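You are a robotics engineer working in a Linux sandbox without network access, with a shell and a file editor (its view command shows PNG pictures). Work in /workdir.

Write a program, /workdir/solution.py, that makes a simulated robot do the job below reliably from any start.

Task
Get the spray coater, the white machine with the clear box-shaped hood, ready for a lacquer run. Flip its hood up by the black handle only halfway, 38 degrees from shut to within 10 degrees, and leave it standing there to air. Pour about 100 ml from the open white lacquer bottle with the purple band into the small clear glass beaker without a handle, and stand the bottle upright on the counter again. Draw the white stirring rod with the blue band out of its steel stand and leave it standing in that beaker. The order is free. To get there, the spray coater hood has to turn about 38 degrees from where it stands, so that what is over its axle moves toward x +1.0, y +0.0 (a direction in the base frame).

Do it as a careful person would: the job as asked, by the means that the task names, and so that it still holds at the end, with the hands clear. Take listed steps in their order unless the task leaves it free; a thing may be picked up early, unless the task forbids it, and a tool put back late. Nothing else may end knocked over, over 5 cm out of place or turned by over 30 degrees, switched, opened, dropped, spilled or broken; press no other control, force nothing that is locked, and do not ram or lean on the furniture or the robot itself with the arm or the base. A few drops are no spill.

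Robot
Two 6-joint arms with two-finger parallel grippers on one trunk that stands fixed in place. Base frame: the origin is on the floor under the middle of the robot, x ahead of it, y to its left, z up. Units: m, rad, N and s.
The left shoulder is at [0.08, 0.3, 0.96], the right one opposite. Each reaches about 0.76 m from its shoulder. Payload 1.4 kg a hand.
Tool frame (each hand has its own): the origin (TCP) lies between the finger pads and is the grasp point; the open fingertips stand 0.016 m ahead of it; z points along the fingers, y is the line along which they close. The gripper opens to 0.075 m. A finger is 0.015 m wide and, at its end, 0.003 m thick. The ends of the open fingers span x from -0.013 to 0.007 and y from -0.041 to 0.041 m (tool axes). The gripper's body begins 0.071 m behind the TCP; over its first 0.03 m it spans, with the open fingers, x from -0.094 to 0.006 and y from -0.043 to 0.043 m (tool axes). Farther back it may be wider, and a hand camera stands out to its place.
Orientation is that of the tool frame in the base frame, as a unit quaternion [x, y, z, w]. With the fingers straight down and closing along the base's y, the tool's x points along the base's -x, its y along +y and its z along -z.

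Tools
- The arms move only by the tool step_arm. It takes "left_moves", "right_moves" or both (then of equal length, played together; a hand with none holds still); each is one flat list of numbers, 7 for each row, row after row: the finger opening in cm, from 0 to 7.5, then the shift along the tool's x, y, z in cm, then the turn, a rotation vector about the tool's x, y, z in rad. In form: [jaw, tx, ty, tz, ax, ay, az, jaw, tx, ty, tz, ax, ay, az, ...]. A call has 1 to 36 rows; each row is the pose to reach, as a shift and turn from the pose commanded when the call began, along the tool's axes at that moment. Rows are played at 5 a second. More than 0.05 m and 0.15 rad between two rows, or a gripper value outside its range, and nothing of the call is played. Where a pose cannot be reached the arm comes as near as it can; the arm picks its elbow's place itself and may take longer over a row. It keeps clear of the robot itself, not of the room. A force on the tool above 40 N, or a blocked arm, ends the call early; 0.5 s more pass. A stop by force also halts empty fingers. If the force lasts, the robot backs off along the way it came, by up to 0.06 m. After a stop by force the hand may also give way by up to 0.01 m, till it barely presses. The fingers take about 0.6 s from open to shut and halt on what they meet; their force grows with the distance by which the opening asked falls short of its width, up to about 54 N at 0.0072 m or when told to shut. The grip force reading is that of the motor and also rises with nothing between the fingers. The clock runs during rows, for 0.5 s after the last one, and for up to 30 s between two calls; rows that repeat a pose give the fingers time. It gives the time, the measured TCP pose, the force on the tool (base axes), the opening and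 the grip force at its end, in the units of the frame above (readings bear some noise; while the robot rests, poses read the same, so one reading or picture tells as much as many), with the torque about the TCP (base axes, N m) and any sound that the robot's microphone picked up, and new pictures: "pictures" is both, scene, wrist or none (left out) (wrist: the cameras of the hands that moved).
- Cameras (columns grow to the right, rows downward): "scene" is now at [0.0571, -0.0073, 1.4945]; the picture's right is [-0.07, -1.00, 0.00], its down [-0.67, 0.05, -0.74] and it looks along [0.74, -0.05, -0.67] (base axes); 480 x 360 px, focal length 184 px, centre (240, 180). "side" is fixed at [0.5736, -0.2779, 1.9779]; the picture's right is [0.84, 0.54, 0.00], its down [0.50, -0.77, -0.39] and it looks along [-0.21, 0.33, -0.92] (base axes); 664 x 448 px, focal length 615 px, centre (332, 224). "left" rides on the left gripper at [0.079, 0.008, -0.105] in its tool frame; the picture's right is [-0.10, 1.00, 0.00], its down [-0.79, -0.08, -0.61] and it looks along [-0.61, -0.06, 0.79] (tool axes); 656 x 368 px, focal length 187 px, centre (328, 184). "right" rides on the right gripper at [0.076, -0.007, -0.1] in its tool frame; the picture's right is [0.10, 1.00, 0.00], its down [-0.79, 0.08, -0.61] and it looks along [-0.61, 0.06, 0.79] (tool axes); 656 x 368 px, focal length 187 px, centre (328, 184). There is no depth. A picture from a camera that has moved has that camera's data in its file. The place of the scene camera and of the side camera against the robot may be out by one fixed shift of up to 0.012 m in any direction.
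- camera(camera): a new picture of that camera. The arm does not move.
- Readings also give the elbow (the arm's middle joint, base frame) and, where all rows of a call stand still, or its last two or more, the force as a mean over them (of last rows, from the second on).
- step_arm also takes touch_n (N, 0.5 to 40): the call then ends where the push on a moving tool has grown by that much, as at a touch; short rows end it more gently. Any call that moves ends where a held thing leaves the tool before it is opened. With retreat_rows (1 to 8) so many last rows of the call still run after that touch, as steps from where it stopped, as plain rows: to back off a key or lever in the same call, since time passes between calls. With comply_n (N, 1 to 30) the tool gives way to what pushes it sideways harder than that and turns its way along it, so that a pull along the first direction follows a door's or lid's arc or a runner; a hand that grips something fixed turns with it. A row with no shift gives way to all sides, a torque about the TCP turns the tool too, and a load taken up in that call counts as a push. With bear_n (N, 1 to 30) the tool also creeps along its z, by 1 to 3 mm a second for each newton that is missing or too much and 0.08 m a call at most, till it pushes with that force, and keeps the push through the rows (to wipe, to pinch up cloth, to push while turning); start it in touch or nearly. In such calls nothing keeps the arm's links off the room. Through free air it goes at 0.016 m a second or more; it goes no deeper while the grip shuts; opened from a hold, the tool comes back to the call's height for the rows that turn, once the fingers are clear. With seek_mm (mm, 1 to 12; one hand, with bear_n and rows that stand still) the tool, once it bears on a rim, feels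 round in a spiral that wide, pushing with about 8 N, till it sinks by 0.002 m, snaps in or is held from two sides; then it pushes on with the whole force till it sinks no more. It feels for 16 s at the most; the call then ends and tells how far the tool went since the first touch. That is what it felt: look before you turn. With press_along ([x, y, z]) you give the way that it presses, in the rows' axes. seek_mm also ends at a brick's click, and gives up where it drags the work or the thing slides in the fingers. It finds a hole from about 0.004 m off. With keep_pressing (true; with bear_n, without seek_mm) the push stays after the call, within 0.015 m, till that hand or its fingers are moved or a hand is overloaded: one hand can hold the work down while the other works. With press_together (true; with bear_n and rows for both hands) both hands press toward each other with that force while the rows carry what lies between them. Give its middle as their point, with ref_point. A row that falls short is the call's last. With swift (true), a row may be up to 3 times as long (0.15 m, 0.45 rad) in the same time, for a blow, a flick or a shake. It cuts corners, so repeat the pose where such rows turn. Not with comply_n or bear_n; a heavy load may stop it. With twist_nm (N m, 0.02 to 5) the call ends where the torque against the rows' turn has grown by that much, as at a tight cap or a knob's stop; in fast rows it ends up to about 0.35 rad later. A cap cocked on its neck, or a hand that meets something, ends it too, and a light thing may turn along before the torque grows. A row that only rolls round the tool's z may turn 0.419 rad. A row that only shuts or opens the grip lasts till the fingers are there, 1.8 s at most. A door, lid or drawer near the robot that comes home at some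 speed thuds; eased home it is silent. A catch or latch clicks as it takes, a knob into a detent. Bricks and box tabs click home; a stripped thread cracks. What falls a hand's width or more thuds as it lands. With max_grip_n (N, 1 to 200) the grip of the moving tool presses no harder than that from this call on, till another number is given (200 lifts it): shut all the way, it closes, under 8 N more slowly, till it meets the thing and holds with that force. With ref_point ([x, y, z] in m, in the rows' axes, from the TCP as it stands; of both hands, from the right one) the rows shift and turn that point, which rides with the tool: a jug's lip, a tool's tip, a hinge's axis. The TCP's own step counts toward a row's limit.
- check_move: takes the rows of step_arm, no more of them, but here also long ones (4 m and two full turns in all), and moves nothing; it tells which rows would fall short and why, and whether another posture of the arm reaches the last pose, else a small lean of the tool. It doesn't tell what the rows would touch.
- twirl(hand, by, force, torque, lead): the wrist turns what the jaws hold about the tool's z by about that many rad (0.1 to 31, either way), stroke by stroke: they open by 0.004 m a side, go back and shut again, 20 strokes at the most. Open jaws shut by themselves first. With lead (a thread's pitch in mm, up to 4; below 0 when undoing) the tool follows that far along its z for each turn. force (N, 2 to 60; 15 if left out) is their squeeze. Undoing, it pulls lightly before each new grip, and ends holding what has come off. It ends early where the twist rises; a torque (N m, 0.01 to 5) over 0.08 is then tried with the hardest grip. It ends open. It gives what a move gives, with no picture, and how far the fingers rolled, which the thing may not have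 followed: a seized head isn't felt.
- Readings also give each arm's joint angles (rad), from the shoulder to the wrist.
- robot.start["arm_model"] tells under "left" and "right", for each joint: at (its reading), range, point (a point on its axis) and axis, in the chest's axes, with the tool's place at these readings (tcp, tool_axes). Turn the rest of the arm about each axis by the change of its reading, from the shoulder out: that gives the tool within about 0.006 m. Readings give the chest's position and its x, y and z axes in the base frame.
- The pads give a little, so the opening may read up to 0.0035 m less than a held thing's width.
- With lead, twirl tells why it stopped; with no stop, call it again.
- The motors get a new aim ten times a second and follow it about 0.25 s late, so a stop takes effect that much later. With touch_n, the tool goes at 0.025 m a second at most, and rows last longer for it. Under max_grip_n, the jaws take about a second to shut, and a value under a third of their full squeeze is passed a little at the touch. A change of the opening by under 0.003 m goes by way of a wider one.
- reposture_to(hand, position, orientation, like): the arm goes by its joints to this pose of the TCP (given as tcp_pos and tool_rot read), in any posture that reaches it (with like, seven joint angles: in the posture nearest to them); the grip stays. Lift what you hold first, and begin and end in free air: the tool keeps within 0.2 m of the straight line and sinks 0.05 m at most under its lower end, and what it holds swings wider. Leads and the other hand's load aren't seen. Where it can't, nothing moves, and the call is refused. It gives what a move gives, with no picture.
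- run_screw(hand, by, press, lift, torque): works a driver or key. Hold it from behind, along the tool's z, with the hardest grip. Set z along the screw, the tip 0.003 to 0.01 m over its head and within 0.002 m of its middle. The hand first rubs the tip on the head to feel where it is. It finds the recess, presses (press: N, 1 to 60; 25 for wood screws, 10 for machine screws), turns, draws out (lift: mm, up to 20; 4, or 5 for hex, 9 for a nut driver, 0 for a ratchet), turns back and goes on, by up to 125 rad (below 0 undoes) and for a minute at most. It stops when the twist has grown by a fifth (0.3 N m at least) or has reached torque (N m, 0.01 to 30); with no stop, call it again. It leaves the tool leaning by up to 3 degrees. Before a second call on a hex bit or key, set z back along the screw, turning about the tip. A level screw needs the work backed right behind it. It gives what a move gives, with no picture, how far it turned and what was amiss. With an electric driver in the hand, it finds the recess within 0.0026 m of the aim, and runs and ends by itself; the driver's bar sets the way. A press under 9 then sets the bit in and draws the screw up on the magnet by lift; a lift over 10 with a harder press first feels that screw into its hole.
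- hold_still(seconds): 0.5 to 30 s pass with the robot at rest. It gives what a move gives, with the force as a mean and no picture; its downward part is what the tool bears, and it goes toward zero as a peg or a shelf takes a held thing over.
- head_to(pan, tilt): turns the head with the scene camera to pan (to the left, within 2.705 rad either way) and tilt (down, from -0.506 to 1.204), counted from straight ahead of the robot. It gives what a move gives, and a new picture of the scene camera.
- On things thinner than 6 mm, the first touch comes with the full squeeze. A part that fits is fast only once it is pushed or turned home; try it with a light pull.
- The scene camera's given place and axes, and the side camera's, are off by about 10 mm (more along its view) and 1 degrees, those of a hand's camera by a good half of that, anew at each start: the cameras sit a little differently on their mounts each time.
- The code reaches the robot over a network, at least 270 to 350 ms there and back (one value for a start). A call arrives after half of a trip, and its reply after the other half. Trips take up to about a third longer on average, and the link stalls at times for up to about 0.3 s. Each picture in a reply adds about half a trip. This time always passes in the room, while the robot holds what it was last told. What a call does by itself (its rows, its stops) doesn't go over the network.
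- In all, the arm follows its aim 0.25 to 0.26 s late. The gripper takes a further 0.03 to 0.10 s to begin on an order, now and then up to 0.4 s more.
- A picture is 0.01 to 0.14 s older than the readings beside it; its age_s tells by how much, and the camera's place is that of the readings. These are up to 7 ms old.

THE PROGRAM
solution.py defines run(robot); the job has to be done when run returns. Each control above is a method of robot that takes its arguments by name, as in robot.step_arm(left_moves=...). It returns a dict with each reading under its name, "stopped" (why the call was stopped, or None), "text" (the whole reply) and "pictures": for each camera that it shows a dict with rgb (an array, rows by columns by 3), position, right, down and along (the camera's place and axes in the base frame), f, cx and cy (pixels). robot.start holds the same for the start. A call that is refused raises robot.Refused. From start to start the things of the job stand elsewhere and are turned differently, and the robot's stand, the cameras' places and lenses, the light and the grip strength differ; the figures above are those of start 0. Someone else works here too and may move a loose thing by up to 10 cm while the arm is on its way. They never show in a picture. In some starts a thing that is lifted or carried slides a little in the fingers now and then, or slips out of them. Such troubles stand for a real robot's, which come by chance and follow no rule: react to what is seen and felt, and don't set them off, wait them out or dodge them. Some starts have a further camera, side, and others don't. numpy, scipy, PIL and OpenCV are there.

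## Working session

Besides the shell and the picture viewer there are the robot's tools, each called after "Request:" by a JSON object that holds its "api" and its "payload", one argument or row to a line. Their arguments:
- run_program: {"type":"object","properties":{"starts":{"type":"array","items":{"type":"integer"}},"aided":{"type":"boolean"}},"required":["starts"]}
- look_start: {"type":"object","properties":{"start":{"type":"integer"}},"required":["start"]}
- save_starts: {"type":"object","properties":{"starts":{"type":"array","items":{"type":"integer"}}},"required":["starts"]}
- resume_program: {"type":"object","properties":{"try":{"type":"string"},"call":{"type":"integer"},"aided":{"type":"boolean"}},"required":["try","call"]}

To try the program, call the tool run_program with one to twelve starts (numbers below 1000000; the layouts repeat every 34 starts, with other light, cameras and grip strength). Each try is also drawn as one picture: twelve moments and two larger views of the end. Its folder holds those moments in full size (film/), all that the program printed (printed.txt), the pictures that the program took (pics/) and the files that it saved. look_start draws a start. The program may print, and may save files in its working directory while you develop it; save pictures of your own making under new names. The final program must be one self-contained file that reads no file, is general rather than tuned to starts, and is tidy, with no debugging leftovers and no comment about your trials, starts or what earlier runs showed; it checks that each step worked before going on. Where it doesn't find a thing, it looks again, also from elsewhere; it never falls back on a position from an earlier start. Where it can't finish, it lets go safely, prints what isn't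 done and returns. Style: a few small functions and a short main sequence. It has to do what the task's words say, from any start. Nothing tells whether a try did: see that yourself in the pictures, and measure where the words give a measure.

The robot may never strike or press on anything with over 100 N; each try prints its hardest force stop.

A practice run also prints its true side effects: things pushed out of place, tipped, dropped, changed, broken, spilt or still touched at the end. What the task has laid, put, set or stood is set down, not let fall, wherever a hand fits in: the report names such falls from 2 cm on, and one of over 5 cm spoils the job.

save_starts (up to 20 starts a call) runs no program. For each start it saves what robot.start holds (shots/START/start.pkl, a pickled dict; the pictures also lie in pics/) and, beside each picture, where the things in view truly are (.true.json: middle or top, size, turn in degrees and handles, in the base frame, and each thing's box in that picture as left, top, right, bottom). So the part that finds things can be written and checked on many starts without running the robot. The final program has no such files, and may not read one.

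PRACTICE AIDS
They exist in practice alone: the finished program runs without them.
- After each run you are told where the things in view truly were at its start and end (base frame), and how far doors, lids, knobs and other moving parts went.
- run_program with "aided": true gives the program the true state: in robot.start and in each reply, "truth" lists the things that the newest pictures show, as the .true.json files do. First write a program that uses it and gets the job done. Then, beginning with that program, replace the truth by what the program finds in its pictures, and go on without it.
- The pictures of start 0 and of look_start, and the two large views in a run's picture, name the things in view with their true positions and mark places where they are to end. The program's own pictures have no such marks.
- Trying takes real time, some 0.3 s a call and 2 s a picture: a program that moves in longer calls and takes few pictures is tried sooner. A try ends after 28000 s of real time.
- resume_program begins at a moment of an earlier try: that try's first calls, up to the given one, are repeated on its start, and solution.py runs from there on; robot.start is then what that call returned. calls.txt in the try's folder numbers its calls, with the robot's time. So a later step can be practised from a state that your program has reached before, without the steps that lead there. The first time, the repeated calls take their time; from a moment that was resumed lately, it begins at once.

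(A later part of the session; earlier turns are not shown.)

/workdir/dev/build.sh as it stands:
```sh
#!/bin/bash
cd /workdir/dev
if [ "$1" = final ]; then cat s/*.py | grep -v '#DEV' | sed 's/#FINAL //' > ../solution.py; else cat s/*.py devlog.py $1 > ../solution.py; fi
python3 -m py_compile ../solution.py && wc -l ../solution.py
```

Request:
{"api": "run_program", "payload": {
  "starts": [148618,718298,532829]
}}

```text
start 148618: the program ran to its end; ended at 408 s after 201 calls; force stops 0; side effects: none; picture: runs/040_start148618/film.png
truly, at the start (base frame, m): spray coater hood middle [0.727, 0.07, 1.112], turned to -0.0 degrees (shut 0.0, open 75.0); lacquer bottle middle [0.541, -0.137, 0.994], turned -10.0 degrees; lab beaker middle [0.556, 0.02, 0.947], turned 93.0 degrees; wash counter top [0.5, -0.1, 0.9], turned -90.0 degrees; stirring rod middle [0.445, 0.151, 1.008], turned -180.0 degrees; stirring rod stand middle [0.445, 0.151, 0.937], turned -180.0 degrees; lid middle [0.52, -0.26, 0.908], turned -180.0 degrees; potting mould middle [0.5, 0.459, 0.925], turned -90.0 degrees; spray coater power switch middle [0.603, 0.202, 0.946], turned to -7.0 degrees (shut -7.0, open 7.0); measuring jug middle [0.5, 0.619, 0.972], turned -90.0 degrees; wash cupboard second door middle [0.41, 0.365, 0.493], turned to 0.0 degrees (shut 0.0, open 95.0); vacuum chamber pump switch middle [0.633, 0.552, 0.943], turned to -7.0 degrees (shut -7.0, open 7.0); ultraviolet curing box power switch middle [0.713, -0.311, 1.048], turned to -7.0 degrees (shut -7.0, open 7.0); wash cupboard third door middle [0.41, -0.125, 0.493], turned to 0.0 degrees (shut 0.0, open 95.0); vacuum chamber power switch middle [0.633, 0.596, 0.943], turned to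 -7.0 degrees (shut -7.0, open 7.0); circuit board middle [0.5, -0.7, 0.908], turned -180.0 degrees
truly, at the end (base frame, m): spray coater hood middle [0.73, 0.07, 1.234], turned to 38.7 degrees (shut 0.0, open 75.0); lacquer bottle middle [0.543, -0.137, 0.994], turned 2.0 degrees; lab beaker middle [0.556, 0.02, 0.947], turned 93.0 degrees; wash counter top [0.5, -0.1, 0.9], turned -90.0 degrees; stirring rod middle [0.532, 0.029, 0.992], turned -162.0 degrees; potting mould middle [0.5, 0.459, 0.925], turned -90.0 degrees; measuring jug middle [0.5, 0.619, 0.972], turned -90.0 degrees; lid middle [0.52, -0.26, 0.908], turned -180.0 degrees; stirring rod stand middle [0.445, 0.151, 0.937], turned -180.0 degrees; circuit board middle [0.5, -0.7, 0.908], turned -180.0 degrees; spray coater power switch middle [0.603, 0.202, 0.946], turned to -7.0 degrees (shut -7.0, open 7.0); vacuum chamber pump switch middle [0.633, 0.552, 0.943], turned to -7.0 degrees (shut -7.0, open 7.0)
truly, parts that move: spray coater hood turns from 0 (shut) to 75 (open) degrees: -0 at the start, -0 to 38.8 on the way, 38.7 at the end; spray coater power switch turns from -7 (shut) to 7 (open) degrees: -7 at the start, -7 to -7 on the way, -7 at the end; wash cupboard second door turns from 0 (shut) to 95 (open) degrees: 0 at the start, 0 to 0 on the way, 0 at the end; vacuum chamber pump switch turns from -7 (shut) to 7 (open) degrees: -7 at the start, -7 to -7 on the way, -7 at the end; ultraviolet curing box power switch turns from -7 (shut) to 7 (open) degrees: -7 at the start, -7 to -7 on the way, -7 at the end; wash cupboard third door turns from 0 (shut) to 95 (open) degrees: 0 at the start, 0 to 0 on the way, 0 at the end; vacuum chamber power switch turns from -7 (shut) to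 7 (open) degrees: -7 at the start, -7 to -7 on the way, -7 at the end; spray coater nozzle slides from 0 (shut) to 140 (open) mm: 0 at the start, 0 to 0 on the way, 0 at the end
Trying again, as the bottle has slid too far in the fingers.

start 718298: the program ran to its end; ended at 459 s after 311 calls; force stops 0; side effects: none; picture: runs/040_start718298/film.png
truly, at the start (base frame, m): spray coater hood middle [0.727, 0.02, 1.112], turned to -0.0 degrees (shut 0.0, open 75.0); lacquer bottle middle [0.478, -0.16, 0.994], turned 118.0 degrees; lab beaker middle [0.561, 0.133, 0.947], turned 159.0 degrees; wash counter top [0.5, -0.15, 0.9], turned -90.0 degrees; stirring rod middle [0.445, 0.205, 1.008], turned -180.0 degrees; stirring rod stand middle [0.445, 0.205, 0.937], turned -180.0 degrees; lid middle [0.52, -0.31, 0.908], turned -180.0 degrees; potting mould middle [0.5, 0.513, 0.925], turned -90.0 degrees; spray coater power switch middle [0.603, 0.152, 0.946], turned to -7.0 degrees (shut -7.0, open 7.0); spray coater start button middle [0.604, 0.104, 0.946], slid to -0.0 (shut 0.0, open 0.003); spray coater stop button middle [0.604, 0.054, 0.946], slid to -0.0 (shut 0.0, open 0.003); vacuum chamber pump switch middle [0.633, 0.502, 0.943], turned to -7.0 degrees (shut -7.0, open 7.0); wash cupboard second door middle [0.41, 0.315, 0.493], turned to 0.0 degrees (shut 0.0, open 95.0); vacuum chamber power switch middle [0.633, 0.546, 0.943], turned to -7.0 degrees (shut -7.0, open 7.0); wash cupboard third door middle [0.41, -0.175, 0.493], turned to 0.0 degrees (shut 0.0, open 95.0); measuring jug middle [0.5, 0.673, 0.972], turned -90.0 degrees
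truly, at the end (base frame, m): spray coater hood middle [0.731, 0.02, 1.235], turned to 39.1 degrees (shut 0.0, open 75.0); lacquer bottle middle [0.475, -0.16, 0.994], turned 114.0 degrees; lab beaker middle [0.561, 0.133, 0.947], turned 159.0 degrees; stirring rod middle [0.534, 0.133, 0.991], turned -167.0 degrees; potting mould middle [0.5, 0.513, 0.925], turned -90.0 degrees; stirring rod stand middle [0.445, 0.205, 0.937], turned -180.0 degrees; lid middle [0.52, -0.31, 0.908], turned -180.0 degrees; measuring jug middle [0.5, 0.673, 0.972], turned -90.0 degrees; vacuum chamber pump switch middle [0.633, 0.502, 0.943], turned to -7.0 degrees (shut -7.0, open 7.0); vacuum chamber power switch middle [0.633, 0.546, 0.943], turned to -7.0 degrees (shut -7.0, open 7.0)
truly, parts that move: spray coater hood turns from 0 (shut) to 75 (open) degrees: -0 at the start, -0 to 39.1 on the way, 39.1 at the end; spray coater power switch turns from -7 (shut) to 7 (open) degrees: -7 at the start, -7 to -7 on the way, -7 at the end; spray coater start button slides from 0 (shut) to 3 (open) mm: -0 at the start, -0 to -0 on the way, -0 at the end; spray coater stop button slides from 0 (shut) to 3 (open) mm: -0 at the start, -0 to -0 on the way, -0 at the end; vacuum chamber pump switch turns from -7 (shut) to 7 (open) degrees: -7 at the start, -7 to -7 on the way, -7 at the end; wash cupboard second door turns from 0 (shut) to 95 (open) degrees: 0 at the start, 0 to 0 on the way, 0 at the end; vacuum chamber power switch turns from -7 (shut) to 7 (open) degrees: -7 at the start, -7 to -7 on the way, -7 at the end; wash cupboard third door turns from 0 (shut) to 95 (open) degrees: 0 at the start, 0 to 0 on the way, 0 at the end
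Trying again, as the bottle has slid too far in the fingers.

start 532829: the program ran to its end; ended at 392 s after 195 calls; force stops 0; side effects: none; picture: runs/040_start532829/film.png
truly, at the start (base frame, m): spray coater hood middle [0.727, 0.07, 1.112], turned to -0.0 degrees (shut 0.0, open 75.0); lacquer bottle middle [0.466, -0.02, 0.994], turned -82.0 degrees; lab beaker middle [0.48, 0.184, 0.947], turned 38.0 degrees; wash counter top [0.5, -0.1, 0.9], turned -90.0 degrees; stirring rod middle [0.445, 0.281, 1.008], turned -180.0 degrees; stirring rod stand middle [0.445, 0.281, 0.937], turned -180.0 degrees; lid middle [0.52, -0.26, 0.908], turned -180.0 degrees; spray coater power switch middle [0.603, 0.202, 0.946], turned to -7.0 degrees (shut -7.0, open 7.0); potting mould middle [0.5, 0.589, 0.925], turned -90.0 degrees; wash cupboard second door middle [0.41, 0.365, 0.493], turned to 0.0 degrees (shut 0.0, open 95.0); ultraviolet curing box power switch middle [0.713, -0.311, 1.048], turned to -7.0 degrees (shut -7.0, open 7.0); wash cupboard third door middle [0.41, -0.125, 0.493], turned to 0.0 degrees (shut 0.0, open 95.0); circuit board middle [0.5, -0.7, 0.908], turned -180.0 degrees
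truly, at the end (base frame, m): spray coater hood middle [0.73, 0.07, 1.234], turned to 38.7 degrees (shut 0.0, open 75.0); lacquer bottle middle [0.464, -0.024, 0.994], turned -88.0 degrees; lab beaker middle [0.48, 0.184, 0.947], turned 38.0 degrees; wash counter top [0.5, -0.1, 0.9], turned -90.0 degrees; stirring rod middle [0.456, 0.182, 0.991], turned -138.0 degrees; stirring rod stand middle [0.444, 0.281, 0.937], turned 180.0 degrees; lid middle [0.52, -0.26, 0.908], turned -180.0 degrees; potting mould middle [0.5, 0.589, 0.925], turned -90.0 degrees; circuit board middle [0.5, -0.7, 0.908], turned -180.0 degrees; spray coater power switch middle [0.603, 0.202, 0.946], turned to -7.0 degrees (shut -7.0, open 7.0); vacuum chamber pump switch middle [0.633, 0.552, 0.943], turned to -7.0 degrees (shut -7.0, open 7.0); measuring jug middle [0.5, 0.749, 0.972], turned -90.0 degrees
truly, parts that move: spray coater hood turns from 0 (shut) to 75 (open) degrees: -0 at the start, -0 to 38.8 on the way, 38.7 at the end; spray coater power switch turns from -7 (shut) to 7 (open) degrees: -7 at the start, -7 to -7 on the way, -7 at the end; wash cupboard second door turns from 0 (shut) to 95 (open) degrees: 0 at the start, 0 to 0 on the way, 0 at the end; ultraviolet curing box power switch turns from -7 (shut) to 7 (open) degrees: -7 at the start, -7 to -7 on the way, -7 at the end; wash cupboard third door turns from 0 (shut) to 95 (open) degrees: 0 at the start, 0 to 0 on the way, 0 at the end; vacuum chamber pump switch turns from -7 (shut) to 7 (open) degrees: -7 at the start, -7 to -7 on the way, -7 at the end; vacuum chamber power switch turns from -7 (shut) to 7 (open) degrees: -7 at the start, -7 to -7 on the way, -7 at the end; spray coater nozzle slides from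 0 (shut) to 140 (open) mm: 0 at the start, 0 to 0 on the way, 0 at the end
Trying again, as the bottle has slid too far in the fingers.
```

```bash
cd /workdir/runs; for r in 040_*; do echo "== $r $(grep LEVEL $r/notes.txt)"; grep -E '^ +tilt' $r/notes.txt | awk '$4>0{printf "%s:%s ",$2,$4}'; echo; done
```

```text
== 040_start148618       LEVEL 31.0
80.0:8.0 58.8:10.0 58.8:10.0 59.6:10.5 60.4:10.5 61.2:10.5 62.0:11.0 62.8:10.0 63.6:10.5 64.4:10.5 65.2:10.0 66.0:10.5 66.8:10.5 67.6:10.0 68.4:11.0 69.2:9.5 70.0:10.0 70.8:10.0 71.6:10.0 72.4:9.0 73.2:9.5 74.0:8.5 74.8:8.5 75.6:9.0 76.4:9.0 77.2:9.0 78.0:10.5 78.8:13.0 78.8:16.0 78.8:17.5 79.6:21.0 79.6:23.0 79.6:24.5 80.4:27.0 80.4:28.0 81.2:30.0 
== 040_start532829       LEVEL 31.5
77.8:5.5 77.8:8.5 77.8:9.5 78.6:13.0 78.6:14.0 79.4:17.0 79.4:17.5 80.2:21.0 58.8:23.0 58.8:23.0 59.6:23.0 60.4:23.0 61.2:23.0 62.0:23.0 62.8:23.0 63.6:23.0 64.4:23.0 65.2:23.0 66.0:23.0 66.8:23.0 67.6:22.5 68.4:23.0 69.2:23.0 70.0:23.0 70.8:23.0 71.6:22.5 72.4:23.0 73.2:22.5 74.0:22.0 74.8:23.0 75.6:22.5 76.4:22.5 77.2:23.0 78.0:24.0 78.8:25.5 79.6:27.5 79.6:29.5 79.6:30.5 
== 040_start718298       LEVEL 32.0
80.0:8.0 80.0:12.0 58.8:14.0 58.8:14.0 59.6:14.0 60.4:14.0 61.2:14.5 62.0:14.0 62.8:14.0 63.6:13.5 64.4:14.0 65.2:13.5 66.0:14.0 66.8:13.5 67.6:13.5 68.4:14.0 69.2:13.5 70.0:13.5 70.8:13.5 71.6:13.0 72.4:13.0 73.2:12.5 74.0:13.0 74.8:13.0 75.6:13.5 76.4:13.5 77.2:14.0 78.0:13.5 78.8:16.5 78.8:18.0 79.6:20.5 79.6:22.0 80.4:24.0 80.4:25.5 81.2:28.0 81.2:30.0 
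```

```bash
cd /workdir/dev; ./build.sh final; cp -r s s_040; cd ..; diff dev/final_036.py solution.py; grep -n -i -E 'DEV|note\(|STATE|pickle|open\(' solution.py; awk 'length>120' solution.py; md5sum solution.py; ls runs | sed 's/.*start//' | sort -u > /tmp/used; for s in 95673 302623 533274 26930 367083 435650 664910 261770 762534 761741 355502 727297; do grep -qx $s /tmp/used && echo used $s; done; python -c "
import random;random.seed(4041);print([random.randrange(1000,1000000) for _ in range(12)])"
```

```text
1059 ../solution.py
20a21
> AFTERFLOW = 0.002  # the rise while the bottle tips back
618c619
<         score, fit = search(likeness, np.array([0.018, 0, 0]), (0.03, 0.016, 0.02), 0.002)
---
>         score, fit = search(likeness, np.array([0.024, 0, 0]), (0.036, 0.02, 0.02), 0.002)
843a845,850
> def fit_to_pour(grip):
>     """The fingers are below the bottle's shoulder, and their slanting edges are clear of the stream from its mouth."""
>     x, _, z = grip.foot + BOTTLE_H * grip.axis
>     return -grip.foot @ grip.axis < 0.12 and z - x > 0.035
> 
> 
856,857c863,865
<         bench.level = lacquer_level(view, bench.places["beaker"])
<         while bench.level + rise / 2 < LEVEL - 0.0005:
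---
>         if bench.level:  # lacquer from before makes the bottom look higher, so its known level sets the height
>             bench.places["beaker"][2] += lacquer_level(view, bench.places["beaker"]) - (bench.level + AFTERFLOW)
>         while bench.level + rise / 2 < LEVEL - 0.0005 and fit_to_pour(hand.grip):
929c937,938
<         persist(pour, bench, hand)
---
>         if fit_to_pour(grip):
>             persist(pour, bench, hand)
933a943,944
>     if bench.level <= LEVEL - 0.005:
>         raise Trouble("the bottle has slid too far in the fingers")
c94cfe4bbd9230deec1d13b99ae18374  solution.py
[682809, 574824, 564220, 339624, 157447, 971090, 376513, 697552, 240900, 442760, 288412, 611429]
```

Request:
{"api": "run_program", "payload": {
  "starts": [95673,302623,533274,26930,367083,435650,664910,261770,762534,761741,355502,727297]
}}

```text
start 95673: the program ran to its end; ended at 245 s after 114 calls; force stops 0; side effects: none; picture: runs/041_start95673/film.png
truly, at the start (base frame, m): spray coater hood middle [0.727, -0.03, 1.112], turned to -0.0 degrees (shut 0.0, open 75.0); lacquer bottle middle [0.537, -0.228, 0.994], turned -91.0 degrees; lab beaker middle [0.468, -0.016, 0.947], turned 163.0 degrees; wash counter top [0.5, -0.2, 0.9], turned -90.0 degrees; stirring rod middle [0.445, 0.185, 1.008], turned -180.0 degrees; stirring rod stand middle [0.445, 0.185, 0.937], turned -180.0 degrees; lid middle [0.52, -0.36, 0.908], turned -180.0 degrees; potting mould middle [0.5, 0.493, 0.925], turned -90.0 degrees; spray coater power switch middle [0.603, 0.102, 0.946], turned to -7.0 degrees (shut -7.0, open 7.0); vacuum chamber pump switch middle [0.633, 0.452, 0.943], turned to -7.0 degrees (shut -7.0, open 7.0); vacuum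 chamber power switch middle [0.633, 0.496, 0.943], turned to -7.0 degrees (shut -7.0, open 7.0); spray coater start button middle [0.604, 0.054, 0.946], slid to -0.0 (shut 0.0, open 0.003); wash cupboard second door middle [0.41, 0.265, 0.493], turned to 0.0 degrees (shut 0.0, open 95.0); wash cupboard third door middle [0.41, -0.225, 0.493], turned to 0.0 degrees (shut 0.0, open 95.0); measuring jug middle [0.5, 0.653, 0.972], turned -90.0 degrees; spray coater stop button middle [0.604, 0.004, 0.946], slid to -0.0 (shut 0.0, open 0.003)
truly, at the end (base frame, m): spray coater hood middle [0.729, -0.03, 1.231], turned to 37.7 degrees (shut 0.0, open 75.0); lacquer bottle middle [0.537, -0.231, 0.994], turned -92.0 degrees; lab beaker middle [0.467, -0.016, 0.947], turned 163.0 degrees; wash counter top [0.5, -0.2, 0.9], turned -90.0 degrees; stirring rod middle [0.441, -0.008, 0.991], turned -173.0 degrees; potting mould middle [0.5, 0.493, 0.925], turned -90.0 degrees; lid middle [0.52, -0.36, 0.908], turned -180.0 degrees; stirring rod stand middle [0.445, 0.185, 0.937], turned -180.0 degrees; measuring jug middle [0.5, 0.653, 0.972], turned -90.0 degrees; vacuum chamber pump switch middle [0.633, 0.452, 0.943], turned to -7.0 degrees (shut -7.0, open 7.0); vacuum chamber power switch middle [0.633, 0.496, 0.943], turned to -7.0 degrees (shut -7.0, open 7.0)
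truly, parts that move: spray coater hood turns from 0 (shut) to 75 (open) degrees: -0 at the start, -0 to 37.7 on the way, 37.7 at the end; spray coater power switch turns from -7 (shut) to 7 (open) degrees: -7 at the start, -7 to -7 on the way, -7 at the end; vacuum chamber pump switch turns from -7 (shut) to 7 (open) degrees: -7 at the start, -7 to -7 on the way, -7 at the end; vacuum chamber power switch turns from -7 (shut) to 7 (open) degrees: -7 at the start, -7 to -7 on the way, -7 at the end; spray coater start button slides from 0 (shut) to 3 (open) mm: -0 at the start, -0 to -0 on the way, -0 at the end; wash cupboard second door turns from 0 (shut) to 95 (open) degrees: 0 at the start, 0 to 0 on the way, 0 at the end; wash cupboard third door turns from 0 (shut) to 95 (open) degrees: 0 at the start, 0 to 0 on the way, 0 at the end; spray coater stop button slides from 0 (shut) to 3 (open) mm: -0 at the start, -0 to -0 on the way, -0 at the end

start 302623: the program ran to its end; ended at 244 s after 109 calls; force stops 0; side effects: none; picture: runs/041_start302623/film.png
truly, at the start (base frame, m): spray coater hood middle [0.727, 0.07, 1.112], turned to -0.0 degrees (shut 0.0, open 75.0); lacquer bottle middle [0.528, -0.104, 0.994], turned -99.0 degrees; lab beaker middle [0.504, 0.052, 0.947], turned 140.0 degrees; wash counter top [0.5, -0.1, 0.9], turned -90.0 degrees; stirring rod middle [0.445, 0.17, 1.008], turned -180.0 degrees; stirring rod stand middle [0.445, 0.17, 0.937], turned -180.0 degrees; lid middle [0.52, -0.26, 0.908], turned -180.0 degrees; potting mould middle [0.5, 0.478, 0.925], turned -90.0 degrees; spray coater power switch middle [0.603, 0.202, 0.946], turned to -7.0 degrees (shut -7.0, open 7.0); spray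 coater stop button middle [0.604, 0.104, 0.946], slid to -0.0 (shut 0.0, open 0.003); measuring jug middle [0.5, 0.638, 0.972], turned -90.0 degrees; wash cupboard second door middle [0.41, 0.365, 0.493], turned to 0.0 degrees (shut 0.0, open 95.0); vacuum chamber pump switch middle [0.633, 0.552, 0.943], turned to -7.0 degrees (shut -7.0, open 7.0); ultraviolet curing box power switch middle [0.713, -0.311, 1.048], turned to -7.0 degrees (shut -7.0, open 7.0); wash cupboard third door middle [0.41, -0.125, 0.493], turned to 0.0 degrees (shut 0.0, open 95.0); vacuum chamber power switch middle [0.633, 0.596, 0.943], turned to -7.0 degrees (shut -7.0, open 7.0)
truly, at the end (base frame, m): spray coater hood middle [0.729, 0.07, 1.232], turned to 37.8 degrees (shut 0.0, open 75.0); lacquer bottle middle [0.53, -0.104, 0.994], turned -104.0 degrees; lab beaker middle [0.504, 0.052, 0.947], turned 140.0 degrees; wash counter top [0.5, -0.1, 0.9], turned -90.0 degrees; stirring rod middle [0.479, 0.06, 0.991], turned 176.0 degrees; potting mould middle [0.5, 0.478, 0.925], turned -90.0 degrees; stirring rod stand middle [0.445, 0.17, 0.937], turned -180.0 degrees; lid middle [0.52, -0.26, 0.908], turned -180.0 degrees; measuring jug middle [0.5, 0.638, 0.972], turned -90.0 degrees; circuit board middle [0.5, -0.7, 0.908], turned -180.0 degrees; spray coater power switch middle [0.603, 0.202, 0.946], turned to -7.0 degrees (shut -7.0, open 7.0); vacuum chamber pump switch middle [0.633, 0.552, 0.943], turned to -7.0 degrees (shut -7.0, open 7.0)
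truly, parts that move: spray coater hood turns from 0 (shut) to 75 (open) degrees: -0 at the start, -0 to 37.9 on the way, 37.8 at the end; spray coater power switch turns from -7 (shut) to 7 (open) degrees: -7 at the start, -7 to -7 on the way, -7 at the end; spray coater stop button slides from 0 (shut) to 3 (open) mm: -0 at the start, -0 to -0 on the way, -0 at the end; wash cupboard second door turns from 0 (shut) to 95 (open) degrees: 0 at the start, 0 to 0 on the way, 0 at the end; vacuum chamber pump switch turns from -7 (shut) to 7 (open) degrees: -7 at the start, -7 to -7 on the way, -7 at the end; ultraviolet curing box power switch turns from -7 (shut) to 7 (open) degrees: -7 at the start, -7 to -7 on the way, -7 at the end; wash cupboard third door turns from 0 (shut) to 95 (open) degrees: 0 at the start, 0 to 0 on the way, 0 at the end; vacuum chamber power switch turns from -7 (shut) to 7 (open) degrees: -7 at the start, -7 to -7 on the way, -7 at the end

start 533274: the program ran to its end; ended at 249 s after 124 calls; force stops 0; side effects: none; picture: runs/041_start533274/film.png
truly, at the start (base frame, m): spray coater hood middle [0.727, 0.07, 1.112], turned to -0.0 degrees (shut 0.0, open 75.0); lacquer bottle middle [0.588, -0.191, 0.994], turned 175.0 degrees; lab beaker middle [0.514, -0.091, 0.947], turned -176.0 degrees; wash counter top [0.5, -0.1, 0.9], turned -90.0 degrees; stirring rod middle [0.445, 0.161, 1.008], turned -180.0 degrees; stirring rod stand middle [0.445, 0.161, 0.937], turned -180.0 degrees; lid middle [0.52, -0.26, 0.908], turned -180.0 degrees; potting mould middle [0.5, 0.469, 0.925], turned -90.0 degrees; spray coater power switch middle [0.603, 0.202, 0.946], turned to -7.0 degrees (shut -7.0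, open 7.0); measuring jug middle [0.5, 0.629, 0.972], turned -90.0 degrees; wash cupboard second door middle [0.41, 0.365, 0.493], turned to 0.0 degrees (shut 0.0, open 95.0); vacuum chamber pump switch middle [0.633, 0.552, 0.943], turned to -7.0 degrees (shut -7.0, open 7.0); ultraviolet curing box power switch middle [0.713, -0.311, 1.048], turned to -7.0 degrees (shut -7.0, open 7.0); wash cupboard third door middle [0.41, -0.125, 0.493], turned to 0.0 degrees (shut 0.0, open 95.0); vacuum chamber power switch middle [0.633, 0.596, 0.943], turned to -7.0 degrees (shut -7.0, open 7.0); circuit board middle [0.5, -0.7, 0.908], turned -180.0 degrees
truly, at the end (base frame, m): spray coater hood middle [0.727, 0.07, 1.226], turned to 36.0 degrees (shut 0.0, open 75.0); lacquer bottle middle [0.59, -0.19, 0.994], turned -177.0 degrees; lab beaker middle [0.515, -0.092, 0.947], turned -176.0 degrees; wash counter top [0.5, -0.1, 0.9], turned -90.0 degrees; stirring rod middle [0.489, -0.09, 0.992], turned -168.0 degrees; potting mould middle [0.5, 0.469, 0.925], turned -90.0 degrees; stirring rod stand middle [0.445, 0.161, 0.937], turned -180.0 degrees; lid middle [0.52, -0.26, 0.908], turned -180.0 degrees; measuring jug middle [0.5, 0.629, 0.972], turned -90.0 degrees; circuit board middle [0.5, -0.7, 0.908], turned -180.0 degrees; spray coater power switch middle [0.603, 0.202, 0.946], turned to -7.0 degrees (shut -7.0, open 7.0)
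truly, parts that move: spray coater hood turns from 0 (shut) to 75 (open) degrees: -0 at the start, -0 to 36 on the way, 36 at the end; spray coater power switch turns from -7 (shut) to 7 (open) degrees: -7 at the start, -7 to -7 on the way, -7 at the end; wash cupboard second door turns from 0 (shut) to 95 (open) degrees: 0 at the start, 0 to 0 on the way, 0 at the end; vacuum chamber pump switch turns from -7 (shut) to 7 (open) degrees: -7 at the start, -7 to -7 on the way, -7 at the end; ultraviolet curing box power switch turns from -7 (shut) to 7 (open) degrees: -7 at the start, -7 to -7 on the way, -7 at the end; wash cupboard third door turns from 0 (shut) to 95 (open) degrees: 0 at the start, 0 to 0 on the way, 0 at the end; vacuum chamber power switch turns from -7 (shut) to 7 (open) degrees: -7 at the start, -7 to -7 on the way, -7 at the end; spray coater nozzle slides from 0 (shut) to 140 (open) mm: 0 at the start, 0 to 0 on the way, 0 at the end

start 26930: the program ran to its end; ended at 245 s after 112 calls; force stops 0; side effects: none; picture: runs/041_start26930/film.png
truly, at the start (base frame, m): spray coater hood middle [0.727, -0.03, 1.112], turned to -0.0 degrees (shut 0.0, open 75.0); lacquer bottle middle [0.5, -0.213, 0.994], turned -44.0 degrees; lab beaker middle [0.436, 0.045, 0.947], turned 22.0 degrees; wash counter top [0.5, -0.2, 0.9], turned -90.0 degrees; stirring rod middle [0.445, 0.173, 1.008], turned -180.0 degrees; stirring rod stand middle [0.445, 0.173, 0.937], turned -180.0 degrees; lid middle [0.52, -0.36, 0.908], turned -180.0 degrees; potting mould middle [0.5, 0.481, 0.925], turned -90.0 degrees; spray coater power switch middle [0.603, 0.102, 0.946], turned to -7.0 degrees (shut -7.0, open 7.0); vacuum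 chamber pump switch middle [0.633, 0.452, 0.943], turned to -7.0 degrees (shut -7.0, open 7.0); vacuum chamber power switch middle [0.633, 0.496, 0.943], turned to -7.0 degrees (shut -7.0, open 7.0); spray coater start button middle [0.604, 0.054, 0.946], slid to -0.0 (shut 0.0, open 0.003); measuring jug middle [0.5, 0.641, 0.972], turned -90.0 degrees; wash cupboard second door middle [0.41, 0.265, 0.493], turned to 0.0 degrees (shut 0.0, open 95.0); wash cupboard third door middle [0.41, -0.225, 0.493], turned to 0.0 degrees (shut 0.0, open 95.0); spray coater stop button middle [0.604, 0.004, 0.946], slid to -0.0 (shut 0.0, open 0.003)
truly, at the end (base frame, m): spray coater hood middle [0.731, -0.03, 1.235], turned to 39.0 degrees (shut 0.0, open 75.0); lacquer bottle middle [0.501, -0.214, 0.994], turned -46.0 degrees; lab beaker middle [0.436, 0.045, 0.947], turned 22.0 degrees; wash counter top [0.5, -0.2, 0.9], turned -90.0 degrees; stirring rod middle [0.413, 0.05, 0.991], turned -160.0 degrees; potting mould middle [0.5, 0.481, 0.925], turned -90.0 degrees; lid middle [0.52, -0.36, 0.908], turned -180.0 degrees; measuring jug middle [0.5, 0.641, 0.972], turned -90.0 degrees; stirring rod stand middle [0.444, 0.173, 0.937], turned 180.0 degrees; vacuum chamber pump switch middle [0.633, 0.452, 0.943], turned to -7.0 degrees (shut -7.0, open 7.0); vacuum chamber power switch middle [0.633, 0.496, 0.943], turned to -7.0 degrees (shut -7.0, open 7.0)
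truly, parts that move: spray coater hood turns from 0 (shut) to 75 (open) degrees: -0 at the start, -0 to 39.1 on the way, 39 at the end; spray coater power switch turns from -7 (shut) to 7 (open) degrees: -7 at the start, -7 to -7 on the way, -7 at the end; vacuum chamber pump switch turns from -7 (shut) to 7 (open) degrees: -7 at the start, -7 to -7 on the way, -7 at the end; vacuum chamber power switch turns from -7 (shut) to 7 (open) degrees: -7 at the start, -7 to -7 on the way, -7 at the end; spray coater start button slides from 0 (shut) to 3 (open) mm: -0 at the start, -0 to -0 on the way, -0 at the end; wash cupboard second door turns from 0 (shut) to 95 (open) degrees: 0 at the start, 0 to 0 on the way, 0 at the end; wash cupboard third door turns from 0 (shut) to 95 (open) degrees: 0 at the start, 0 to 0 on the way, 0 at the end; spray coater stop button slides from 0 (shut) to 3 (open) mm: -0 at the start, -0 to -0 on the way, -0 at the end

start 367083: the program ran to its end; ended at 242 s after 113 calls; force stops 0; side effects: none; picture: runs/041_start367083/film.png
truly, at the start (base frame, m): spray coater hood middle [0.727, 0.07, 1.112], turned to -0.0 degrees (shut 0.0, open 75.0); lacquer bottle middle [0.494, -0.149, 0.994], turned -52.0 degrees; lab beaker middle [0.44, -0.002, 0.947], turned 34.0 degrees; wash counter top [0.5, -0.1, 0.9], turned -90.0 degrees; stirring rod middle [0.445, 0.269, 1.008], turned -180.0 degrees; stirring rod stand middle [0.445, 0.269, 0.937], turned -180.0 degrees; lid middle [0.52, -0.26, 0.908], turned -180.0 degrees; spray coater power switch middle [0.603, 0.202, 0.946], turned to -7.0 degrees (shut -7.0, open 7.0); spray coater stop button middle [0.604, 0.104, 0.946], slid to -0.0 (shut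 0.0, open 0.003); potting mould middle [0.5, 0.577, 0.925], turned -90.0 degrees; wash cupboard second door middle [0.41, 0.365, 0.493], turned to 0.0 degrees (shut 0.0, open 95.0); ultraviolet curing box power switch middle [0.713, -0.311, 1.048], turned to -7.0 degrees (shut -7.0, open 7.0); wash cupboard third door middle [0.41, -0.125, 0.493], turned to 0.0 degrees (shut 0.0, open 95.0)
truly, at the end (base frame, m): spray coater hood middle [0.73, 0.07, 1.232], turned to 37.9 degrees (shut 0.0, open 75.0); lacquer bottle middle [0.493, -0.149, 0.994], turned -46.0 degrees; lab beaker middle [0.439, -0.002, 0.947], turned 34.0 degrees; wash counter top [0.5, -0.1, 0.9], turned -90.0 degrees; stirring rod middle [0.417, 0.007, 0.991], turned 152.0 degrees; stirring rod stand middle [0.445, 0.269, 0.937], turned -180.0 degrees; potting mould middle [0.5, 0.577, 0.925], turned -90.0 degrees; lid middle [0.52, -0.26, 0.908], turned -180.0 degrees; measuring jug middle [0.5, 0.736, 0.972], turned -90.0 degrees; circuit board middle [0.5, -0.7, 0.908], turned -180.0 degrees; vacuum chamber pump switch middle [0.633, 0.552, 0.943], turned to -7.0 degrees (shut -7.0, open 7.0); vacuum chamber power switch middle [0.633, 0.596, 0.943], turned to -7.0 degrees (shut -7.0, open 7.0); spray coater power switch middle [0.603, 0.202, 0.946], turned to -7.0 degrees (shut -7.0, open 7.0)
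truly, parts that move: spray coater hood turns from 0 (shut) to 75 (open) degrees: -0 at the start, -0 to 37.9 on the way, 37.9 at the end; spray coater power switch turns from -7 (shut) to 7 (open) degrees: -7 at the start, -7 to -7 on the way, -7 at the end; spray coater stop button slides from 0 (shut) to 3 (open) mm: -0 at the start, -0 to -0 on the way, -0 at the end; wash cupboard second door turns from 0 (shut) to 95 (open) degrees: 0 at the start, 0 to 0 on the way, 0 at the end; ultraviolet curing box power switch turns from -7 (shut) to 7 (open) degrees: -7 at the start, -7 to -7 on the way, -7 at the end; wash cupboard third door turns from 0 (shut) to 95 (open) degrees: 0 at the start, 0 to 0 on the way, 0 at the end; vacuum chamber pump switch turns from -7 (shut) to 7 (open) degrees: -7 at the start, -7 to -7 on the way, -7 at the end; spray coater nozzle slides from 0 (shut) to 140 (open) mm: 0 at the start, 0 to 0 on the way, 0 at the end

start 435650: the program ran to its end; ended at 245 s after 123 calls; force stops 0; side effects: none; picture: runs/041_start435650/film.png
truly, at the start (base frame, m): spray coater hood middle [0.727, 0.12, 1.112], turned to -0.0 degrees (shut 0.0, open 75.0); lacquer bottle middle [0.467, -0.025, 0.994], turned 157.0 degrees; lab beaker middle [0.552, 0.202, 0.947], turned 142.0 degrees; wash counter top [0.5, -0.05, 0.9], turned -90.0 degrees; stirring rod middle [0.445, 0.309, 1.008], turned -180.0 degrees; stirring rod stand middle [0.445, 0.309, 0.937], turned -180.0 degrees; lid middle [0.52, -0.21, 0.908], turned -180.0 degrees; spray coater power switch middle [0.603, 0.252, 0.946], turned to -7.0 degrees (shut -7.0, open 7.0); spray coater stop button middle [0.604, 0.154, 0.946], slid to -0.0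 (shut 0.0, open 0.003); circuit board middle [0.5, -0.65, 0.908], turned -180.0 degrees; potting mould middle [0.5, 0.617, 0.925], turned -90.0 degrees; ultraviolet curing box power switch middle [0.713, -0.261, 1.048], turned to -7.0 degrees (shut -7.0, open 7.0); ultraviolet curing box start button middle [0.714, -0.308, 1.048], slid to -0.0 (shut 0.0, open 0.003); wash cupboard second door middle [0.41, 0.415, 0.493], turned to 0.0 degrees (shut 0.0, open 95.0); ultraviolet curing box stop button middle [0.714, -0.356, 1.048], slid to -0.0 (shut 0.0, open 0.003)
truly, at the end (base frame, m): spray coater hood middle [0.731, 0.12, 1.235], turned to 39.1 degrees (shut 0.0, open 75.0); lacquer bottle middle [0.464, -0.026, 0.994], turned 157.0 degrees; lab beaker middle [0.552, 0.202, 0.947], turned 141.0 degrees; wash counter top [0.5, -0.05, 0.9], turned -90.0 degrees; stirring rod middle [0.526, 0.202, 0.991], turned 180.0 degrees; stirring rod stand middle [0.445, 0.309, 0.937], turned -180.0 degrees; potting mould middle [0.5, 0.617, 0.925], turned -90.0 degrees; lid middle [0.52, -0.21, 0.908], turned -180.0 degrees; circuit board middle [0.5, -0.65, 0.908], turned -180.0 degrees; spray coater power switch middle [0.603, 0.252, 0.946], turned to -7.0 degrees (shut -7.0, open 7.0)
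truly, parts that move: spray coater hood turns from 0 (shut) to 75 (open) degrees: -0 at the start, -0 to 39.1 on the way, 39.1 at the end; spray coater power switch turns from -7 (shut) to 7 (open) degrees: -7 at the start, -7 to -7 on the way, -7 at the end; spray coater stop button slides from 0 (shut) to 3 (open) mm: -0 at the start, -0 to -0 on the way, -0 at the end; ultraviolet curing box power switch turns from -7 (shut) to 7 (open) degrees: -7 at the start, -7 to -7 on the way, -7 at the end; ultraviolet curing box start button slides from 0 (shut) to 3 (open) mm: -0 at the start, -0 to -0 on the way, -0 at the end; wash cupboard second door turns from 0 (shut) to 95 (open) degrees: 0 at the start, 0 to 0 on the way, 0 at the end; ultraviolet curing box stop button slides from 0 (shut) to 3 (open) mm: -0 at the start, -0 to -0 on the way, -0 at the end; spray coater nozzle slides from 0 (shut) to 140 (open) mm: 0 at the start, 0 to 0 on the way, 0 at the end

start 664910: the program ran to its end; ended at 274 s after 149 calls; force stops 0; side effects: none; picture: runs/041_start664910/film.png
truly, at the start (base frame, m): spray coater hood middle [0.777, 0.07, 1.112], turned to -0.0 degrees (shut 0.0, open 75.0); lacquer bottle middle [0.53, -0.164, 0.994], turned -58.0 degrees; lab beaker middle [0.578, -0.05, 0.947], turned -113.0 degrees; wash counter top [0.55, -0.1, 0.9], turned -90.0 degrees; stirring rod middle [0.495, 0.175, 1.008], turned -180.0 degrees; stirring rod stand middle [0.495, 0.175, 0.937], turned -180.0 degrees; lid middle [0.57, -0.26, 0.908], turned -180.0 degrees; potting mould middle [0.55, 0.483, 0.925], turned -90.0 degrees; spray coater power switch middle [0.653, 0.202, 0.946], turned to -7.0 degrees (shut -7.0,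 open 7.0); spray coater start button middle [0.654, 0.154, 0.946], slid to -0.0 (shut 0.0, open 0.003); spray coater stop button middle [0.654, 0.104, 0.946], slid to -0.0 (shut 0.0, open 0.003); vacuum chamber pump switch middle [0.683, 0.552, 0.943], turned to -7.0 degrees (shut -7.0, open 7.0); measuring jug middle [0.55, 0.643, 0.972], turned -90.0 degrees; ultraviolet curing box power switch middle [0.763, -0.311, 1.048], turned to -7.0 degrees (shut -7.0, open 7.0); ultraviolet curing box start button middle [0.764, -0.358, 1.048], slid to -0.0 (shut 0.0, open 0.003); wash cupboard second door middle [0.46, 0.365, 0.493], turned to 0.0 degrees (shut 0.0, open 95.0)
truly, at the end (base frame, m): spray coater hood middle [0.777, 0.07, 1.223], turned to 35.1 degrees (shut 0.0, open 75.0); lacquer bottle middle [0.526, -0.164, 0.994], turned -55.0 degrees; lab beaker middle [0.577, -0.05, 0.947], turned -113.0 degrees; wash counter top [0.55, -0.1, 0.9], turned -90.0 degrees; stirring rod middle [0.554, -0.041, 0.991], turned 161.0 degrees; potting mould middle [0.55, 0.483, 0.925], turned -90.0 degrees; stirring rod stand middle [0.495, 0.175, 0.937], turned 180.0 degrees; lid middle [0.57, -0.26, 0.908], turned -180.0 degrees; measuring jug middle [0.55, 0.643, 0.972], turned -90.0 degrees
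truly, parts that move: spray coater hood turns from 0 (shut) to 75 (open) degrees: -0 at the start, -0 to 35.2 on the way, 35.1 at the end; spray coater power switch turns from -7 (shut) to 7 (open) degrees: -7 at the start, -7 to -7 on the way, -7 at the end; spray coater start button slides from 0 (shut) to 3 (open) mm: -0 at the start, -0 to -0 on the way, -0 at the end; spray coater stop button slides from 0 (shut) to 3 (open) mm: -0 at the start, -0 to -0 on the way, -0 at the end; vacuum chamber pump switch turns from -7 (shut) to 7 (open) degrees: -7 at the start, -7 to -7 on the way, -7 at the end; ultraviolet curing box power switch turns from -7 (shut) to 7 (open) degrees: -7 at the start, -7 to -7 on the way, -7 at the end; ultraviolet curing box start button slides from 0 (shut) to 3 (open) mm: -0 at the start, -0 to -0 on the way, -0 at the end; wash cupboard second door turns from 0 (shut) to 95 (open) degrees: 0 at the start, 0 to 0 on the way, 0 at the end

start 261770: the program ran to its end; ended at 263 s after 119 calls; force stops 0; side effects: none; picture: runs/041_start261770/film.png
truly, at the start (base frame, m): spray coater hood middle [0.727, 0.07, 1.112], turned to -0.0 degrees (shut 0.0, open 75.0); lacquer bottle middle [0.541, -0.137, 0.994], turned -10.0 degrees; lab beaker middle [0.556, 0.02, 0.947], turned 93.0 degrees; wash counter top [0.5, -0.1, 0.9], turned -90.0 degrees; stirring rod middle [0.445, 0.151, 1.008], turned -180.0 degrees; stirring rod stand middle [0.445, 0.151, 0.937], turned -180.0 degrees; lid middle [0.52, -0.26, 0.908], turned -180.0 degrees; potting mould middle [0.5, 0.459, 0.925], turned -90.0 degrees; spray coater power switch middle [0.603, 0.202, 0.946], turned to -7.0 degrees (shut -7.0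, open 7.0); spray coater start button middle [0.604, 0.154, 0.946], slid to -0.0 (shut 0.0, open 0.003); spray coater stop button middle [0.604, 0.104, 0.946], slid to -0.0 (shut 0.0, open 0.003); measuring jug middle [0.5, 0.619, 0.972], turned -90.0 degrees; wash cupboard second door middle [0.41, 0.365, 0.493], turned to 0.0 degrees (shut 0.0, open 95.0); vacuum chamber pump switch middle [0.633, 0.552, 0.943], turned to -7.0 degrees (shut -7.0, open 7.0); ultraviolet curing box power switch middle [0.713, -0.311, 1.048], turned to -7.0 degrees (shut -7.0, open 7.0); wash cupboard third door middle [0.41, -0.125, 0.493], turned to 0.0 degrees (shut 0.0, open 95.0)
truly, at the end (base frame, m): spray coater hood middle [0.73, 0.07, 1.233], turned to 38.4 degrees (shut 0.0, open 75.0); lacquer bottle middle [0.54, -0.137, 0.994], turned -15.0 degrees; lab beaker middle [0.556, 0.02, 0.947], turned 93.0 degrees; wash counter top [0.5, -0.1, 0.9], turned -90.0 degrees; stirring rod middle [0.532, 0.028, 0.992], turned -161.0 degrees; potting mould middle [0.5, 0.459, 0.925], turned -90.0 degrees; measuring jug middle [0.5, 0.619, 0.972], turned -90.0 degrees; stirring rod stand middle [0.445, 0.151, 0.937], turned 180.0 degrees; lid middle [0.52, -0.26, 0.908], turned -180.0 degrees; circuit board middle [0.5, -0.7, 0.908], turned -180.0 degrees; spray coater power switch middle [0.603, 0.202, 0.946], turned to -7.0 degrees (shut -7.0, open 7.0); vacuum chamber pump switch middle [0.633, 0.552, 0.943], turned to -7.0 degrees (shut -7.0, open 7.0)
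truly, parts that move: spray coater hood turns from 0 (shut) to 75 (open) degrees: -0 at the start, -0 to 38.4 on the way, 38.4 at the end; spray coater power switch turns from -7 (shut) to 7 (open) degrees: -7 at the start, -7 to -7 on the way, -7 at the end; spray coater start button slides from 0 (shut) to 3 (open) mm: -0 at the start, -0 to -0 on the way, -0 at the end; spray coater stop button slides from 0 (shut) to 3 (open) mm: -0 at the start, -0 to -0 on the way, -0 at the end; wash cupboard second door turns from 0 (shut) to 95 (open) degrees: 0 at the start, 0 to 0 on the way, 0 at the end; vacuum chamber pump switch turns from -7 (shut) to 7 (open) degrees: -7 at the start, -7 to -7 on the way, -7 at the end; ultraviolet curing box power switch turns from -7 (shut) to 7 (open) degrees: -7 at the start, -7 to -7 on the way, -7 at the end; wash cupboard third door turns from 0 (shut) to 95 (open) degrees: 0 at the start, 0 to 0 on the way, 0 at the end

start 762534: the program ran to its end; ended at 299 s after 178 calls; force stops 0; side effects: none; picture: runs/041_start762534/film.png
truly, at the start (base frame, m): spray coater hood middle [0.727, 0.12, 1.112], turned to -0.0 degrees (shut 0.0, open 75.0); lacquer bottle middle [0.483, -0.107, 0.994], turned -83.0 degrees; lab beaker middle [0.556, 0.287, 0.947], turned 71.0 degrees; wash counter top [0.5, -0.05, 0.9], turned -90.0 degrees; stirring rod middle [0.445, 0.33, 1.008], turned -180.0 degrees; stirring rod stand middle [0.445, 0.33, 0.937], turned -180.0 degrees; lid middle [0.52, -0.21, 0.908], turned -180.0 degrees; spray coater power switch middle [0.603, 0.252, 0.946], turned to -7.0 degrees (shut -7.0, open 7.0); spray coater start button middle [0.604, 0.204, 0.946], slid to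 -0.0 (shut 0.0, open 0.003); spray coater stop button middle [0.604, 0.154, 0.946], slid to -0.0 (shut 0.0, open 0.003); circuit board middle [0.5, -0.65, 0.908], turned -180.0 degrees; ultraviolet curing box power switch middle [0.713, -0.261, 1.048], turned to -7.0 degrees (shut -7.0, open 7.0); ultraviolet curing box start button middle [0.714, -0.308, 1.048], slid to -0.0 (shut 0.0, open 0.003); wash cupboard second door middle [0.41, 0.415, 0.493], turned to 0.0 degrees (shut 0.0, open 95.0); potting mould middle [0.5, 0.638, 0.925], turned -90.0 degrees; ultraviolet curing box stop button middle [0.714, -0.356, 1.048], slid to -0.0 (shut 0.0, open 0.003)
truly, at the end (base frame, m): spray coater hood middle [0.729, 0.12, 1.232], turned to 37.8 degrees (shut 0.0, open 75.0); lacquer bottle middle [0.483, -0.106, 0.994], turned -83.0 degrees; lab beaker middle [0.556, 0.287, 0.947], turned 71.0 degrees; wash counter top [0.5, -0.05, 0.9], turned -90.0 degrees; stirring rod middle [0.532, 0.288, 0.992], turned -178.0 degrees; stirring rod stand middle [0.445, 0.33, 0.937], turned -180.0 degrees; lid middle [0.52, -0.21, 0.908], turned -180.0 degrees; potting mould middle [0.5, 0.638, 0.925], turned -90.0 degrees; circuit board middle [0.5, -0.65, 0.908], turned -180.0 degrees; spray coater power switch middle [0.603, 0.252, 0.946], turned to -7.0 degrees (shut -7.0, open 7.0); spray coater start button middle [0.604, 0.204, 0.946], slid to -0.0 (shut 0.0, open 0.003)
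truly, parts that move: spray coater hood turns from 0 (shut) to 75 (open) degrees: -0 at the start, -0 to 37.9 on the way, 37.8 at the end; spray coater power switch turns from -7 (shut) to 7 (open) degrees: -7 at the start, -7 to -7 on the way, -7 at the end; spray coater start button slides from 0 (shut) to 3 (open) mm: -0 at the start, -0 to -0 on the way, -0 at the end; spray coater stop button slides from 0 (shut) to 3 (open) mm: -0 at the start, -0 to -0 on the way, -0 at the end; ultraviolet curing box power switch turns from -7 (shut) to 7 (open) degrees: -7 at the start, -7 to -7 on the way, -7 at the end; ultraviolet curing box start button slides from 0 (shut) to 3 (open) mm: -0 at the start, -0 to -0 on the way, -0 at the end; wash cupboard second door turns from 0 (shut) to 95 (open) degrees: 0 at the start, 0 to 0 on the way, 0 at the end; ultraviolet curing box stop button slides from 0 (shut) to 3 (open) mm: -0 at the start, -0 to -0 on the way, -0 at the end

start 761741: the program ran to its end; ended at 264 s after 145 calls; force stops 0; side effects: none; picture: runs/041_start761741/film.png
truly, at the start (base frame, m): spray coater hood middle [0.727, 0.07, 1.112], turned to -0.0 degrees (shut 0.0, open 75.0); lacquer bottle middle [0.453, -0.185, 0.994], turned -86.0 degrees; lab beaker middle [0.554, 0.127, 0.947], turned 80.0 degrees; wash counter top [0.5, -0.1, 0.9], turned -90.0 degrees; stirring rod middle [0.474, 0.212, 1.008], turned -180.0 degrees; stirring rod stand middle [0.474, 0.212, 0.937], turned -180.0 degrees; lid middle [0.52, -0.26, 0.908], turned -180.0 degrees; potting mould middle [0.529, 0.52, 0.925], turned -90.0 degrees; spray coater power switch middle [0.603, 0.202, 0.946], turned to -7.0 degrees (shut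 -7.0, open 7.0); wash cupboard second door middle [0.41, 0.365, 0.493], turned to 0.0 degrees (shut 0.0, open 95.0); vacuum chamber pump switch middle [0.633, 0.552, 0.943], turned to -7.0 degrees (shut -7.0, open 7.0); ultraviolet curing box power switch middle [0.713, -0.311, 1.048], turned to -7.0 degrees (shut -7.0, open 7.0); wash cupboard third door middle [0.41, -0.125, 0.493], turned to 0.0 degrees (shut 0.0, open 95.0); vacuum chamber power switch middle [0.633, 0.596, 0.943], turned to -7.0 degrees (shut -7.0, open 7.0); circuit board middle [0.5, -0.7, 0.908], turned -180.0 degrees
truly, at the end (base frame, m): spray coater hood middle [0.73, 0.07, 1.233], turned to 38.2 degrees (shut 0.0, open 75.0); lacquer bottle middle [0.452, -0.187, 0.994], turned -98.0 degrees; lab beaker middle [0.554, 0.127, 0.947], turned 80.0 degrees; wash counter top [0.5, -0.1, 0.9], turned -90.0 degrees; stirring rod middle [0.529, 0.128, 0.991], turned -158.0 degrees; stirring rod stand middle [0.474, 0.212, 0.937], turned -180.0 degrees; potting mould middle [0.529, 0.52, 0.925], turned -90.0 degrees; lid middle [0.52, -0.26, 0.908], turned -180.0 degrees; measuring jug middle [0.529, 0.68, 0.972], turned -90.0 degrees; circuit board middle [0.5, -0.7, 0.908], turned -180.0 degrees; spray coater power switch middle [0.603, 0.202, 0.946], turned to -7.0 degrees (shut -7.0, open 7.0); vacuum chamber pump switch middle [0.633, 0.552, 0.943], turned to -7.0 degrees (shut -7.0, open 7.0); vacuum chamber power switch middle [0.633, 0.596, 0.943], turned to -7.0 degrees (shut -7.0, open 7.0)
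truly, parts that move: spray coater hood turns from 0 (shut) to 75 (open) degrees: -0 at the start, -0 to 38.2 on the way, 38.2 at the end; spray coater power switch turns from -7 (shut) to 7 (open) degrees: -7 at the start, -7 to -7 on the way, -7 at the end; wash cupboard second door turns from 0 (shut) to 95 (open) degrees: 0 at the start, 0 to 0 on the way, 0 at the end; vacuum chamber pump switch turns from -7 (shut) to 7 (open) degrees: -7 at the start, -7 to -7 on the way, -7 at the end; ultraviolet curing box power switch turns from -7 (shut) to 7 (open) degrees: -7 at the start, -7 to -7 on the way, -7 at the end; wash cupboard third door turns from 0 (shut) to 95 (open) degrees: 0 at the start, 0 to 0 on the way, 0 at the end; vacuum chamber power switch turns from -7 (shut) to 7 (open) degrees: -7 at the start, -7 to -7 on the way, -7 at the end; spray coater nozzle slides from 0 (shut) to 140 (open) mm: 0 at the start, 0 to 0 on the way, 0 at the end

start 355502: the program ran to its end; ended at 266 s after 129 calls; force stops 0; side effects: none; picture: runs/041_start355502/film.png
truly, at the start (base frame, m): spray coater hood middle [0.727, 0.07, 1.112], turned to -0.0 degrees (shut 0.0, open 75.0); lacquer bottle middle [0.538, -0.18, 0.994], turned -66.0 degrees; lab beaker middle [0.538, 0.141, 0.947], turned 180.0 degrees; wash counter top [0.5, -0.1, 0.9], turned -90.0 degrees; stirring rod middle [0.445, 0.173, 1.008], turned -180.0 degrees; stirring rod stand middle [0.445, 0.173, 0.937], turned -180.0 degrees; lid middle [0.52, -0.26, 0.908], turned -180.0 degrees; potting mould middle [0.5, 0.481, 0.925], turned -90.0 degrees; spray coater power switch middle [0.603, 0.202, 0.946], turned to -7.0 degrees (shut -7.0, open 7.0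); spray coater start button middle [0.604, 0.154, 0.946], slid to -0.0 (shut 0.0, open 0.003); measuring jug middle [0.5, 0.64, 0.972], turned -90.0 degrees; wash cupboard second door middle [0.41, 0.365, 0.493], turned to 0.0 degrees (shut 0.0, open 95.0); vacuum chamber pump switch middle [0.633, 0.552, 0.943], turned to -7.0 degrees (shut -7.0, open 7.0); ultraviolet curing box power switch middle [0.713, -0.311, 1.048], turned to -7.0 degrees (shut -7.0, open 7.0); wash cupboard third door middle [0.41, -0.125, 0.493], turned to 0.0 degrees (shut 0.0, open 95.0); vacuum chamber power switch middle [0.633, 0.596, 0.943], turned to -7.0 degrees (shut -7.0, open 7.0)
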